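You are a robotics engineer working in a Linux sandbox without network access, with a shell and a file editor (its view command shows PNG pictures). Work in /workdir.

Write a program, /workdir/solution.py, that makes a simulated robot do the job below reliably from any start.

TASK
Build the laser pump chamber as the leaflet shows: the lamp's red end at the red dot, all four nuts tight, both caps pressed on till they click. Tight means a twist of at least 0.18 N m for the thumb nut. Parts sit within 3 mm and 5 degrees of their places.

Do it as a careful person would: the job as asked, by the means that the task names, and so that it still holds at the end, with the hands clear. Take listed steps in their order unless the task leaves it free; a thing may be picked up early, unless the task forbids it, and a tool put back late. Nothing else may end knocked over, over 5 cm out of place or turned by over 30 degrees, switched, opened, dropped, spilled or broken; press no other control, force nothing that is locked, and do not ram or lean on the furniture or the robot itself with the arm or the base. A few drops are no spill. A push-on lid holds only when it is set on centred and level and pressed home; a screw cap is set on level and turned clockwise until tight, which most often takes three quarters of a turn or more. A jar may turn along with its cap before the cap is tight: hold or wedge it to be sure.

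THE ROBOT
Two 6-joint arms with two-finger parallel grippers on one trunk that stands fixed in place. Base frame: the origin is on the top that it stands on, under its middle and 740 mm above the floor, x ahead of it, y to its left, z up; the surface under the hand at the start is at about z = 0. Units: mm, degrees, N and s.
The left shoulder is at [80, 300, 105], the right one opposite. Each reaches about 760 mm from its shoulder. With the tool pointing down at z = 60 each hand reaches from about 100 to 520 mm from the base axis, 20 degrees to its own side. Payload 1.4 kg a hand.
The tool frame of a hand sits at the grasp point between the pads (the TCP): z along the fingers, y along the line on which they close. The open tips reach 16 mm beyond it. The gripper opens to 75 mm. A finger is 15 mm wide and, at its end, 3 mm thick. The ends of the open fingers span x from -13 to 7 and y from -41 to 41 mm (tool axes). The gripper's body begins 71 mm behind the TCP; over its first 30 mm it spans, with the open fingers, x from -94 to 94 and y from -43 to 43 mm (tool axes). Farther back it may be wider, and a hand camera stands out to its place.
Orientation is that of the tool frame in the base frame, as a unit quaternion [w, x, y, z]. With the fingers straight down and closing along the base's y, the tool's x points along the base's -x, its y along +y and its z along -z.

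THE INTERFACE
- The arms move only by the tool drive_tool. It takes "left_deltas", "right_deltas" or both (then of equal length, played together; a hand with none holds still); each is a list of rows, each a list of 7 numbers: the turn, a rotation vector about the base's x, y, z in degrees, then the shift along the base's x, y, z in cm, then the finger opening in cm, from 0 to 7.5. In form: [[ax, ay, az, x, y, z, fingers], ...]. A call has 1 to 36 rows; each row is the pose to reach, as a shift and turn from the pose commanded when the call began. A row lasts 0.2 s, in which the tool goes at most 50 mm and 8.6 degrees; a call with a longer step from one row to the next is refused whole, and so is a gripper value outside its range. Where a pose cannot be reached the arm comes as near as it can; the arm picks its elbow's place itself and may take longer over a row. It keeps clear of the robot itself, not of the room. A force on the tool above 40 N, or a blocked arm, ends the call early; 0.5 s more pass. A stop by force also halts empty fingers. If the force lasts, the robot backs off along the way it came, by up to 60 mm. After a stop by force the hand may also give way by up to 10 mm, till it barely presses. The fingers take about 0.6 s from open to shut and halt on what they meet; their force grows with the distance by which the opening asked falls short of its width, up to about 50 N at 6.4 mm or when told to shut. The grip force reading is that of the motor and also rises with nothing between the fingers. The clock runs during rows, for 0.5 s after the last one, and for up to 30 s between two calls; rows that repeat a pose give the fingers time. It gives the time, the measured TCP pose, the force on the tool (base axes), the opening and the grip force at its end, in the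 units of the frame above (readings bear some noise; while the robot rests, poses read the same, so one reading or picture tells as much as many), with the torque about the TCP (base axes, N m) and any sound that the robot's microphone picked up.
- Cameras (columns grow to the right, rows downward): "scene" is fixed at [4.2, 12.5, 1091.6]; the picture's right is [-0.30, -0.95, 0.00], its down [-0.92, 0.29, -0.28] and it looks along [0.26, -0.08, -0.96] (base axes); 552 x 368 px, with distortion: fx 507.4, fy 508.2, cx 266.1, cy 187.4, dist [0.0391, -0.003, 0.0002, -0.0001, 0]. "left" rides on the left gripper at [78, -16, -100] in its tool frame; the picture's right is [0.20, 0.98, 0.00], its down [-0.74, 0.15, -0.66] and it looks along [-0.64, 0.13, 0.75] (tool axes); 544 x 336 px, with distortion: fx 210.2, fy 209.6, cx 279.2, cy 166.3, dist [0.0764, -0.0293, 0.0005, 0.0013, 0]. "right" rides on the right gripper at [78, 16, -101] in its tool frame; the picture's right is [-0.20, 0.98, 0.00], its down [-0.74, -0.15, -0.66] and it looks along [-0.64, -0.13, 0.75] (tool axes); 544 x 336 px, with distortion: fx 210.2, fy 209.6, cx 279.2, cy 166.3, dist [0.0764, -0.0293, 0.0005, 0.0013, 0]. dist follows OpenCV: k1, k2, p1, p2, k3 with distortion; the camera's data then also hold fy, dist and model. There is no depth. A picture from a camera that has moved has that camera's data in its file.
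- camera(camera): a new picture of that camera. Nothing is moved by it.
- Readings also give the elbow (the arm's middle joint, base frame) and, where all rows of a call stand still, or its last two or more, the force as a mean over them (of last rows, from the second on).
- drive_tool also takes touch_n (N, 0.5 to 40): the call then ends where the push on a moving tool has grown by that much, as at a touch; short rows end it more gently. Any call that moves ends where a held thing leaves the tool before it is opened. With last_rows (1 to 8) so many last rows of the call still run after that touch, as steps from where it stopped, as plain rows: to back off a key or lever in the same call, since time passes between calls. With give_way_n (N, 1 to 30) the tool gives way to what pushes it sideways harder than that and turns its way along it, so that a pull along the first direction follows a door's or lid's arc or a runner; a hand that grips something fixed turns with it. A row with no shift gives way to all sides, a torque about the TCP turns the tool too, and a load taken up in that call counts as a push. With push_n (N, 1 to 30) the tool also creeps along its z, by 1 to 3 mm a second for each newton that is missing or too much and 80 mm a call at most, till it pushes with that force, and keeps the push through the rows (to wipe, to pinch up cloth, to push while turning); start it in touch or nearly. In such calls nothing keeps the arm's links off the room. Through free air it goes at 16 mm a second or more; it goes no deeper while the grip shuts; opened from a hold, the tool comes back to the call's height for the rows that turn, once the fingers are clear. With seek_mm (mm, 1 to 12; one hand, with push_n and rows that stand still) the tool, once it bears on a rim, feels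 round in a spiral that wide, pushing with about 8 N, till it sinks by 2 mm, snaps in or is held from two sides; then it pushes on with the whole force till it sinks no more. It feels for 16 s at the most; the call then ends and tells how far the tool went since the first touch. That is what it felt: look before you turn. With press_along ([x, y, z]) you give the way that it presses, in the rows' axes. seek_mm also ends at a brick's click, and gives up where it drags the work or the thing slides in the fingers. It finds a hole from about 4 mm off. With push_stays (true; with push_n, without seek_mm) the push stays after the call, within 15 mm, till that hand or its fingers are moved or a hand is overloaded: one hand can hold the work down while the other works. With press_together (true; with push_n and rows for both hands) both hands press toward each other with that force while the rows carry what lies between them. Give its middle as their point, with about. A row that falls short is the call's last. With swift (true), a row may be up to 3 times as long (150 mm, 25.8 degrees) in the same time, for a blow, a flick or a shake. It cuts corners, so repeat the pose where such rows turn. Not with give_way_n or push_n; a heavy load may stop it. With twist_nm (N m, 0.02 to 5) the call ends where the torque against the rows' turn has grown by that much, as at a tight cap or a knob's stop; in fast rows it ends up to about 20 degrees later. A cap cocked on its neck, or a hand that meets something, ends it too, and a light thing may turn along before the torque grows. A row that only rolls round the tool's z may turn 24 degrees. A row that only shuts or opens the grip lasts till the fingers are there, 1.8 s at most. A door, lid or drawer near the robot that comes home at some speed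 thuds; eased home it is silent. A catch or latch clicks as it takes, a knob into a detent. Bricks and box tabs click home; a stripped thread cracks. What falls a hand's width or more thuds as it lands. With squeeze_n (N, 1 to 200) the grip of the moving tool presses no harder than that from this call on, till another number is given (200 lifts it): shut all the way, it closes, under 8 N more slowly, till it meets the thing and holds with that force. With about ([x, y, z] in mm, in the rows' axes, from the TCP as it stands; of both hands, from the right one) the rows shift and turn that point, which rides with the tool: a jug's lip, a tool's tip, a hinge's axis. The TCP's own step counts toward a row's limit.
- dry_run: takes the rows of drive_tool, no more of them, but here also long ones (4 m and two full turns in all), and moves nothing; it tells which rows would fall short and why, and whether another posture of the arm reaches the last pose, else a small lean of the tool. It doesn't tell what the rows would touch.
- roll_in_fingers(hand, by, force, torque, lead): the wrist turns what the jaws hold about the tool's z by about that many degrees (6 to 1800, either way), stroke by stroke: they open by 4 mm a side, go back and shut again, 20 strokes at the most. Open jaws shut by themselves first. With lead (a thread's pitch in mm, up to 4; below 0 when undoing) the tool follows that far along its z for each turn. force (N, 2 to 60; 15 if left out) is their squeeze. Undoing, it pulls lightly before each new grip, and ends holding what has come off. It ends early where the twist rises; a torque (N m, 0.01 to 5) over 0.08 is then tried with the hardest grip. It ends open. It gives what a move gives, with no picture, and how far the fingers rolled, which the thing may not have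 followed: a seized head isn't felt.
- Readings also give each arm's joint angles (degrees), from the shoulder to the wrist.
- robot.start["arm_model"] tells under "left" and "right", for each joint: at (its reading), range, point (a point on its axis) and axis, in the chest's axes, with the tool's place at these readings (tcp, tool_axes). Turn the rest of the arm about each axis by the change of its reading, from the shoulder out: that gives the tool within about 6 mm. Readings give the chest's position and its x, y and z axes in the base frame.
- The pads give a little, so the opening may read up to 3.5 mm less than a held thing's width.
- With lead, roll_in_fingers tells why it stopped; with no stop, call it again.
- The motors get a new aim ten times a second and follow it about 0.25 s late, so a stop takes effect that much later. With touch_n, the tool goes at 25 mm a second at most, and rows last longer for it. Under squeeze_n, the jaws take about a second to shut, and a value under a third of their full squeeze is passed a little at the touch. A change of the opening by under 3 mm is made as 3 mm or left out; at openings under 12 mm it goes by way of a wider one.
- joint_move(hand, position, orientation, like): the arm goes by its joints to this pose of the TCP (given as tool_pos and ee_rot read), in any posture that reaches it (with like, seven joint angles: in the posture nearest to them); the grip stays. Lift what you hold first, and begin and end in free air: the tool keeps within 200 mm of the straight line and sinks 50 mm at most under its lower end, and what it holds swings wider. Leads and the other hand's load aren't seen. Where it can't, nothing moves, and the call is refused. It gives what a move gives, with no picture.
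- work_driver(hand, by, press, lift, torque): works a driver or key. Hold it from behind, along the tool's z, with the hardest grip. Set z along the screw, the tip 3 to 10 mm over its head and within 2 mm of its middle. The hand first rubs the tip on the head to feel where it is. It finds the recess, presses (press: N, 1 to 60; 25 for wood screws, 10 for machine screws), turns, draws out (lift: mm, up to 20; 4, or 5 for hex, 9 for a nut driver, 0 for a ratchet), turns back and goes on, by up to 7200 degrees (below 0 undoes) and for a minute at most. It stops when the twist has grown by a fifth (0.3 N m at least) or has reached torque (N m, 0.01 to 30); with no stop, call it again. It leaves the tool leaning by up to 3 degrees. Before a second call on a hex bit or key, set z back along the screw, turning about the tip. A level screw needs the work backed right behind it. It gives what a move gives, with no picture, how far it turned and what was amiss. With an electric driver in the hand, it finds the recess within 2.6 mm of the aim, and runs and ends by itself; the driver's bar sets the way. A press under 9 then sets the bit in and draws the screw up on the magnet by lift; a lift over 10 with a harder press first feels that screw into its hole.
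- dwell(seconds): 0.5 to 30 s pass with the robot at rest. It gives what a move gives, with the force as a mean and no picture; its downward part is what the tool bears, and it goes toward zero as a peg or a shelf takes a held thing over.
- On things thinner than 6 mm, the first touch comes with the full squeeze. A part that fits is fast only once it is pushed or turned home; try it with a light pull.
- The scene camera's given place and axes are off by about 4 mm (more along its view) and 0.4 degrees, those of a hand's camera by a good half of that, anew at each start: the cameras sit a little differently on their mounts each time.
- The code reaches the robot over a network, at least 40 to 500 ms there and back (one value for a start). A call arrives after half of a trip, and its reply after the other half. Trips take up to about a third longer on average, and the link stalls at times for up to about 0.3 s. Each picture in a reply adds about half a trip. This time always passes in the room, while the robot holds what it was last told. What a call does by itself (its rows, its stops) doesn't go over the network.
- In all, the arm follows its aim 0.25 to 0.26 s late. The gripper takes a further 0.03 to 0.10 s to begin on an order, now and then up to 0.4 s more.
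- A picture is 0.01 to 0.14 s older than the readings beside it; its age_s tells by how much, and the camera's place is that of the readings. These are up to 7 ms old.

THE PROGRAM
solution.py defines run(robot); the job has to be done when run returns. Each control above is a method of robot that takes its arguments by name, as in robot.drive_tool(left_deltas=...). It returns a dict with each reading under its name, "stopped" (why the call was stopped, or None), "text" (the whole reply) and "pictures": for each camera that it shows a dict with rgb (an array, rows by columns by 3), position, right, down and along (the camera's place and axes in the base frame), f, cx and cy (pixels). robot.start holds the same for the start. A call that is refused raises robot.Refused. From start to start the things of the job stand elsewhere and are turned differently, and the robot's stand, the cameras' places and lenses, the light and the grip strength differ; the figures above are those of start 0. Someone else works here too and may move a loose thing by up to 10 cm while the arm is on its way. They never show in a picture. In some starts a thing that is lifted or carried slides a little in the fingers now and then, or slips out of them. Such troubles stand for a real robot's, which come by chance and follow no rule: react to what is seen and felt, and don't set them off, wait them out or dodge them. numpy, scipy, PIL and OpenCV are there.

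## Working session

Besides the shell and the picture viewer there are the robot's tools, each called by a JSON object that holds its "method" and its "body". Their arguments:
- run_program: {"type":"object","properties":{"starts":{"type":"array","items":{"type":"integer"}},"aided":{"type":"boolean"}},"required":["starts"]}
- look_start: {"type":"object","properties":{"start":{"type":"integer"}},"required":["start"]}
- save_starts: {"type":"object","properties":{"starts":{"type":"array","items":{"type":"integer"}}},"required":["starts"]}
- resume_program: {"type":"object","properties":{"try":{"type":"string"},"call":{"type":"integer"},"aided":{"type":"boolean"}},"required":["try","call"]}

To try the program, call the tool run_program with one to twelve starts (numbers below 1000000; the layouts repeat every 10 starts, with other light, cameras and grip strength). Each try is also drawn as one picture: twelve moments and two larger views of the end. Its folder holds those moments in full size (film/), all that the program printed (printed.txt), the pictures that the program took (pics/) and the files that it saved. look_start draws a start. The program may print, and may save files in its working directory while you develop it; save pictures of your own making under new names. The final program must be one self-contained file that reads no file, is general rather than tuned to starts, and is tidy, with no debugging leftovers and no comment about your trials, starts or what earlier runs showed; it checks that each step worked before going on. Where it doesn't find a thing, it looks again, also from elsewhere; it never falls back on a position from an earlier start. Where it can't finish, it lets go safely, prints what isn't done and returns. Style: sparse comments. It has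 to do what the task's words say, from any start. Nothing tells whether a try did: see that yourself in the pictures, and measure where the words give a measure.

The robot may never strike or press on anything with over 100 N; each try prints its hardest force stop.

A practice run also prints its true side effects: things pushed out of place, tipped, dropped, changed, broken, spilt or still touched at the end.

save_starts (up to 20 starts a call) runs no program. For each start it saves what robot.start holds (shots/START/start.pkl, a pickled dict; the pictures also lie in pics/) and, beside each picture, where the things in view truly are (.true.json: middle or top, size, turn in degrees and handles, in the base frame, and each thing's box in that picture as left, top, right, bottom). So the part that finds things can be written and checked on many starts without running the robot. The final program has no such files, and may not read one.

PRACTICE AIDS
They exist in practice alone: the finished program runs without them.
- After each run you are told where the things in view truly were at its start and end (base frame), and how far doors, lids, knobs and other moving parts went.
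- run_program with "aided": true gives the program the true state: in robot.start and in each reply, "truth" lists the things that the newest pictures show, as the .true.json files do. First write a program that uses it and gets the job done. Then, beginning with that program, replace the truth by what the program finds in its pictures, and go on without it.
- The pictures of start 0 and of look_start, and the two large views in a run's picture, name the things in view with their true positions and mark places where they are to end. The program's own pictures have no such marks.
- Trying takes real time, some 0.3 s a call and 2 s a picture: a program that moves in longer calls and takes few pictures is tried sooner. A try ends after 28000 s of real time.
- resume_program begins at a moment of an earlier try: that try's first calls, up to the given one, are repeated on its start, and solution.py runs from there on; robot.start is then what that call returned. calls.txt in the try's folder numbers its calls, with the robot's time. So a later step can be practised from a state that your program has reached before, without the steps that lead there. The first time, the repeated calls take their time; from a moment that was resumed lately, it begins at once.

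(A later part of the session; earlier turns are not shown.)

View /workdir/v/end0.png

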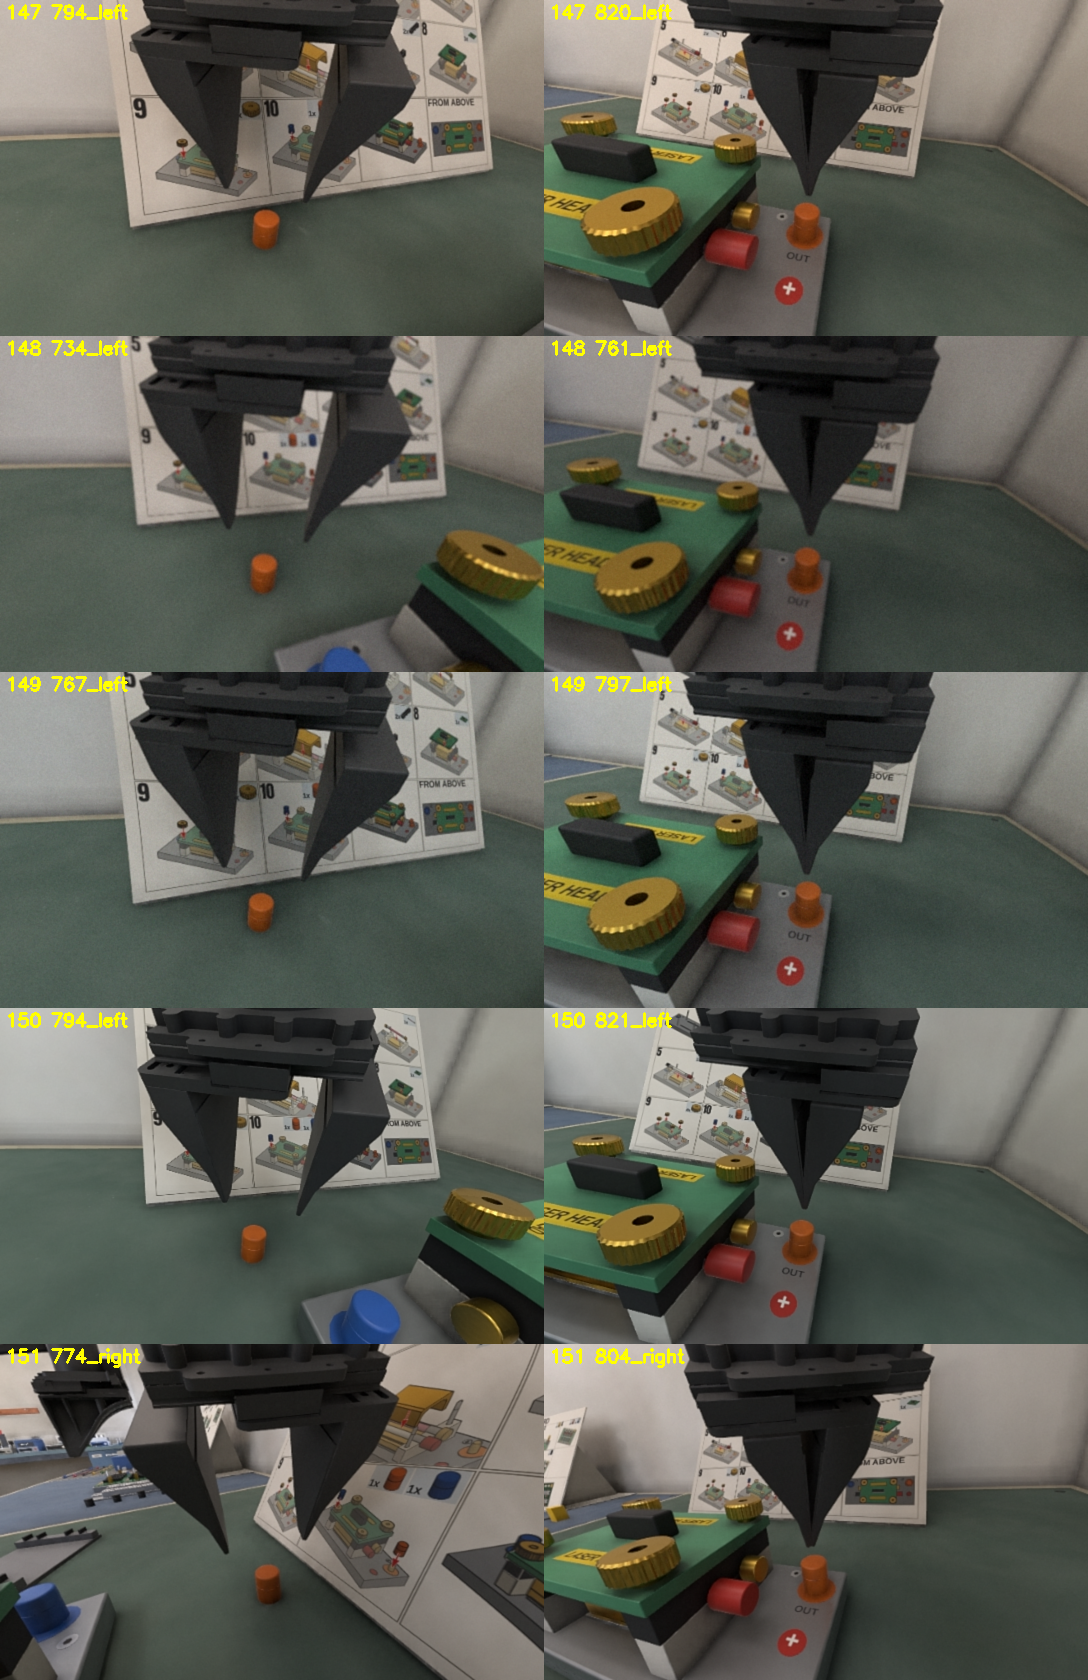

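View /workdir/v/end1.png

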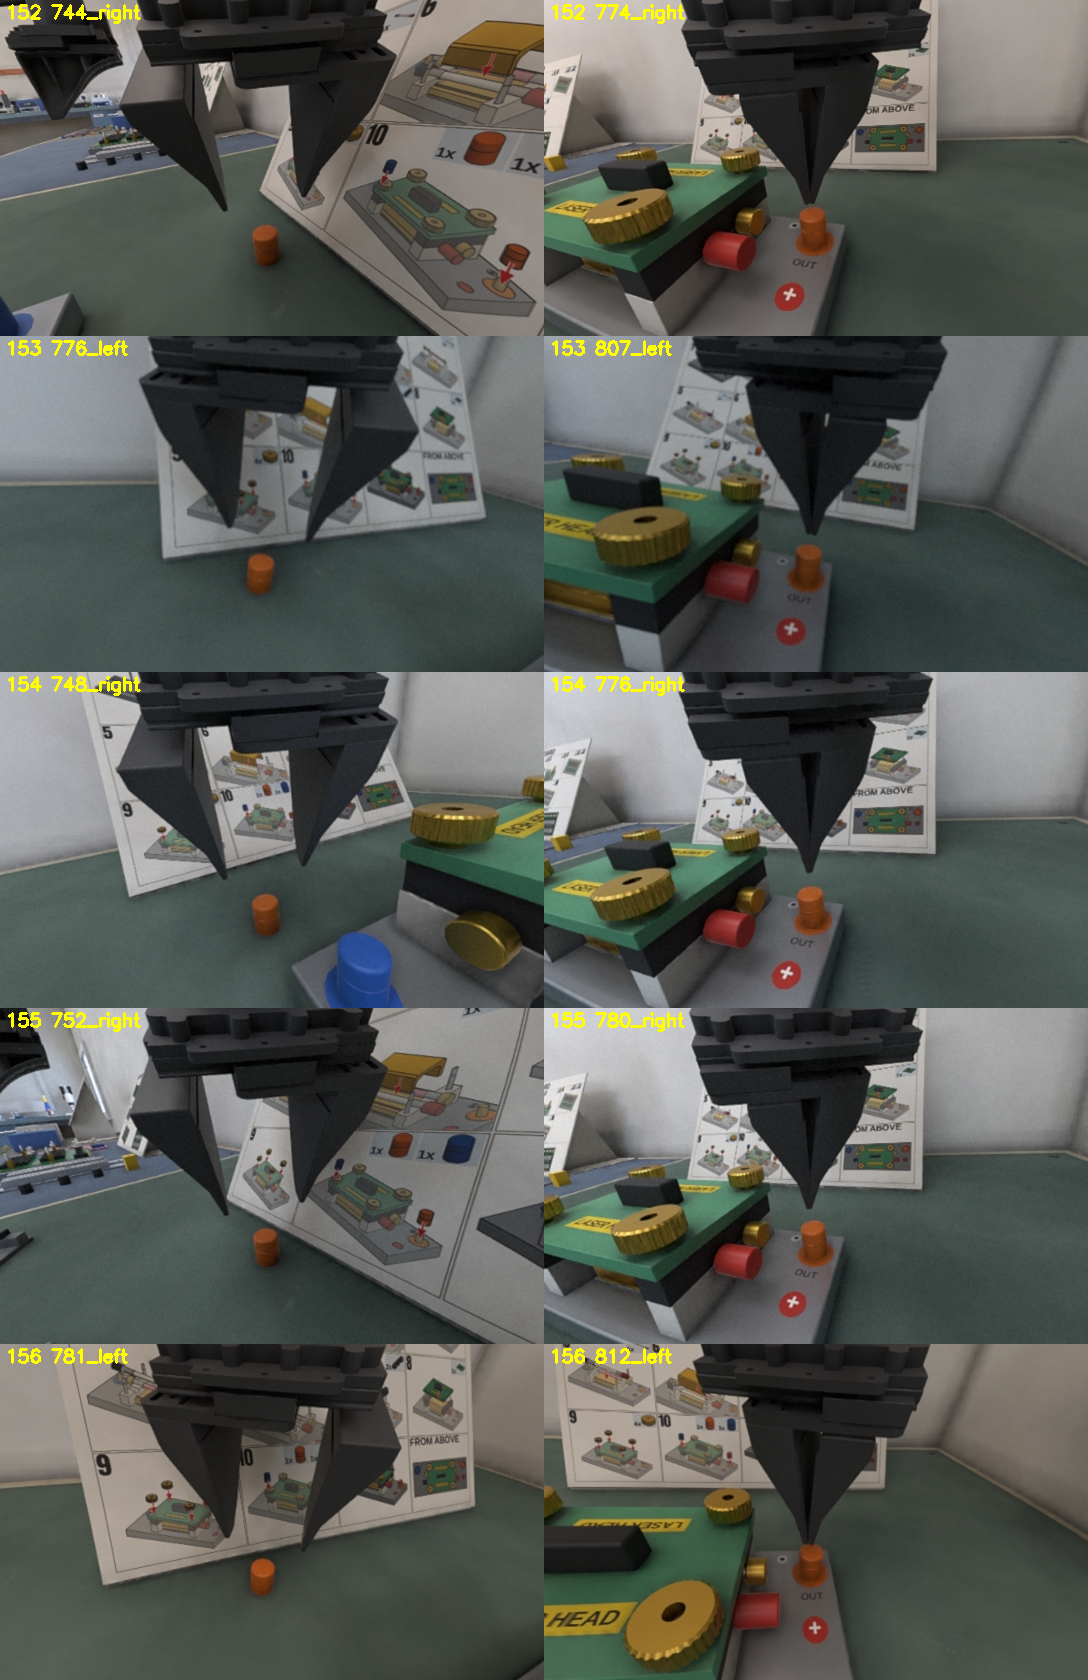

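```bash
cd /workdir && cat dev/sp.py; cat runs/047_start148/pics/761_left.json | head -c 600; echo; ls runs/047_start148/pics/*.png | sed 's/.*\///; s/.png//' | sort -n | tr '\n' ' '
```

```text
# standalone pictures as Views
import sys,json,glob;sys.path.insert(0,'/workdir/dev')
import devrun;devrun.load();G=devrun.G;globals().update({k:v for k,v in G.items() if not k.startswith('__')})
def spic(run,n,gap=60):
    f=glob.glob(f'/workdir/runs/{run}/pics/{n:03d}_*.png')[0];p=json.load(open(f[:-3]+'json'));p['rgb']=cv2.imread(f)[...,::-1]
    v=View(p);v.pose=frame(Rotation.from_matrix(np.array([p['right'],p['down'],p['along']]).T).as_matrix(),p['position'])
    s=1 if 'left' in f else -1
    ax=np.array([[.2*s,.98,0],[-.74,.15*s,-.66],[-.64,.13*s,.75]]).T
    v.mount=frame(Rotation.from_matrix(ax).as_matrix(),(78,-16*s,-100.5))
    v.free&=~v.silhouette(hand_solids(gap),v.pose@inv(v.mount),5)
    return v
def anchor(v,base,others=(),tries=40):
    b0=at(*base,PLATE);sg=np.array([9,9,9,3.5,3.5,3.])
    it=lambda x:[(BASE,nudge(b0,x),True)]+[(sh,nudge(b0,x)@m,f) for sh,m,f in others]
    x,s=best_fit([v],it,sg,tries,(14,9,5,3,2,2),enough=.7)
    for i in range(80):
        if s>.7:break
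        y,t=fit([v],it,sg*2,(8,5,3,2,2),x+RANDOM.normal(size=6)*sg*.35)
        if t>s:x,s=y,t
    v.pose=b0@inv(nudge(b0,x))@v.pose
    return x,s
{"position": [249.7, -115.1, 155.1], "right": [-0.159, 0.9829, -0.0925], "down": [0.4974, 0.1607, 0.8525], "along": [0.8528, 0.0896, -0.5144], "f": 210.2, "cx": 279.2, "cy": 166.3, "fy": 209.6, "dist": [0.0764, -0.0293, 0.0005, 0.0013, 0], "model": "radial", "age_s": 0.033}
000_left 000_right 000_scene 002_right 004_right 007_right 009_right 011_right 015_right 017_right 020_right 022_right 024_right 027_left 029_left 031_left 034_left 036_left 039_left 041_left 044_left 046_left 048_left 052_right 056_right 062_right 066_right 075_right 079_right 084_left 088_left 094_left 099_left 110_left 114_left 117_left 121_left 126_left 130_left 140_left 145_left 148_left 151_left 157_left 163_left 171_left 175_left 179_left 182_left 187_left 190_left 196_left 200_left 205_left 208_left 213_left 218_left 227_left 231_left 235_right 239_right 242_right 245_right 253_right 257_right 261_right 269_right 272_right 275_right 280_right 284_right 293_right 297_right 301_right 304_right 309_right 312_right 319_right 323_right 326_right 330_right 335_right 338_right 413_right 417_left 420_left 424_left 427_left 528_left 531_left 535_left 540_left 543_left 612_left 616_right 619_right 624_right 627_right 699_right 703_left 706_left 710_left 713_left 730_left 734_left 737_left 742_left 745_left 761_left 
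```

```bash
cd /workdir && python3 - <<'E'
import glob,cv2,numpy as np
tiles=[]
def tile(s,f):
    im=cv2.imread(f)[::-1,::-1].copy();cv2.putText(im,f'{s} {f.split("/")[-1][:-4]}',(5,18),0,.6,(0,255,255),2);return im
for s in range(147,157):
    fs=sorted(glob.glob(f'runs/047_start{s}/pics/*.png'),key=lambda f:int(f.split('/')[-1].split('_')[0]))
    n=np.array([int(f.split('/')[-1].split('_')[0]) for f in fs]);i=np.flatnonzero(np.diff(n)>55)[0]
    tiles.append(tile(s,fs[i-10]))
tiles+=[tile(148,'runs/047_start148/pics/730_left.png'),tile(148,'runs/047_start148/pics/145_left.png')]
cv2.imwrite('v/end2.png',np.vstack([np.hstack(tiles[i:i+3]) for i in range(0,12,3)]))
E
```

```text
(no output)
```

View /workdir/v/end2.png

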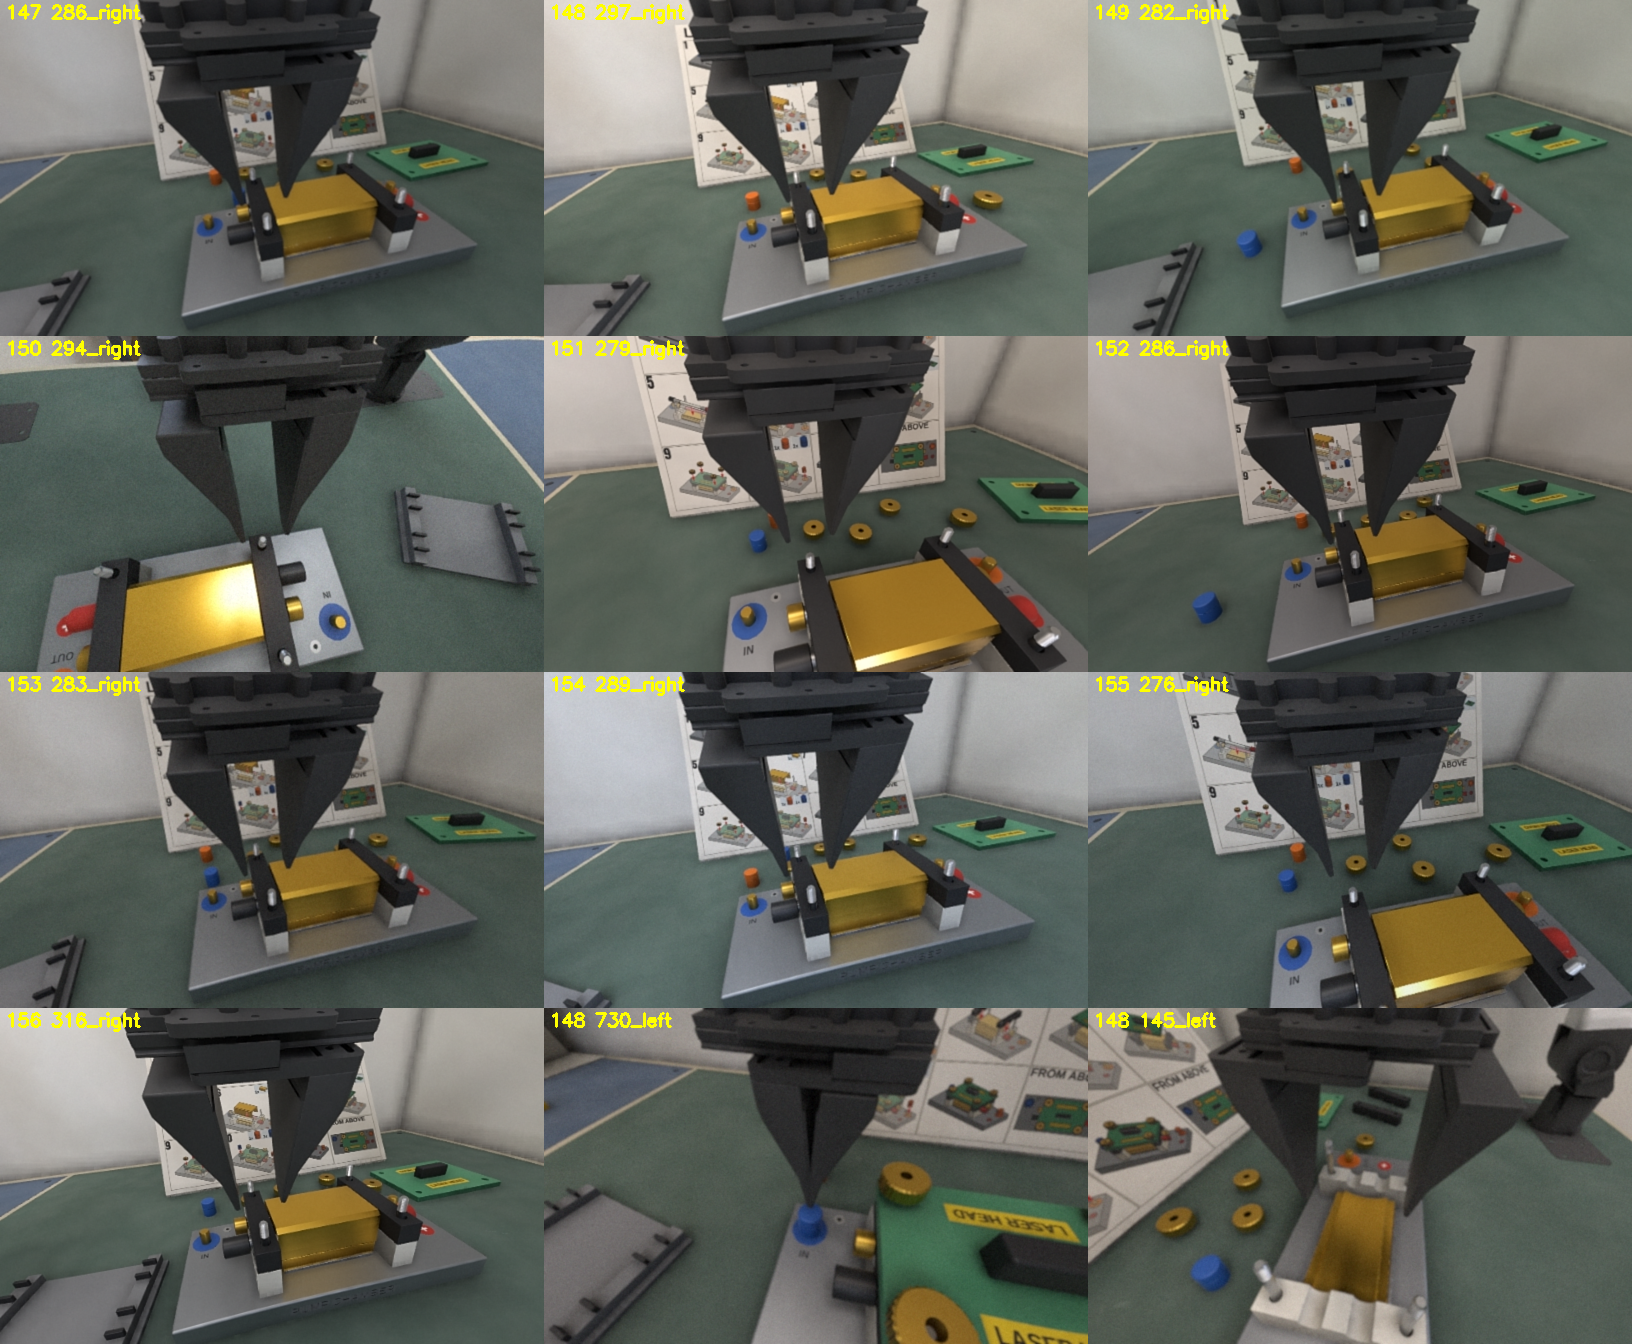

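```bash
cd /workdir && cmp solution.py runs/047_start156/solution.py && echo same && grep -nE "open\(|pickle|truth|note\(|shot\(|checkpoint|import " solution.py | grep -v is_open; echo; grep -nE "#" solution.py | grep -v -- "-----" | cut -c1-150; echo; grep -n "print(" solution.py; cat runs/047_start1*/printed.txt | sort | uniq -c
```

```text
same
6:import collections
7:import contextlib
8:import copy
9:import functools
10:import itertools
11:import math
13:import cv2
14:import numpy as np
15:from scipy.optimize import least_squares
16:from scipy.spatial import ConvexHull
17:from scipy.spatial.distance import cdist
18:from scipy.spatial.transform import Rotation

120:        self.samples = np.zeros((0, 12))  # point, tangent, normals of the two faces
194:        s = s[(more > 0) & ((less < 0) | (less > 0.12))]  # of a face seen edge-on, the outline alone shows
218:# Base frame: the middle of the plate's top. Parts stand on their origin; tubes lie through theirs.
344:BROAD = 50  # a broader part is turned end over end
666:    # Joint offsets, sag of joints 2 to 5 under gravity, a turn of the camera, a shift and turn of the whole arm.
754:        self.high = self.ranges[1] - np.eye(6)[3] * max(0, 1.4 * x[3] - 1)  # or the camera meets the forearm
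771:    STIFFNESS = np.array([85, 85, 85, 10, 9, 9])  # N m per radian
938:        miss[2] = max(miss[2], -0.4 * miss[2])  # a part cannot lie too low, but may seem to
952:        self.sightings, self.misses, self.fallen = [], [], set()  # (quality, kind, pose); (kind, pose); kinds
1350:        detour = np.zeros((len(qs), 2))  # to the left, and up
1473:        if len(hold.kind.spins) == 1:  # best the way round in which it is built in
1588:        if arm.kind in (FLAT, ARCH, ROD, LAMP):  # an edge may ride on a rail, or an end cap on a saddle

1853:                print(f'Trouble with the {seat.name}: {trouble}.')
1871:                print(f'Gave up: {trouble}.')
1875:        print('Not done: ' + ', '.join(left) + '.' if left else 'The pump chamber is built.')
     10 The pump chamber is built.
      1 Trouble with the flat reflector: the flat reflector slipped out of the fingers.
```

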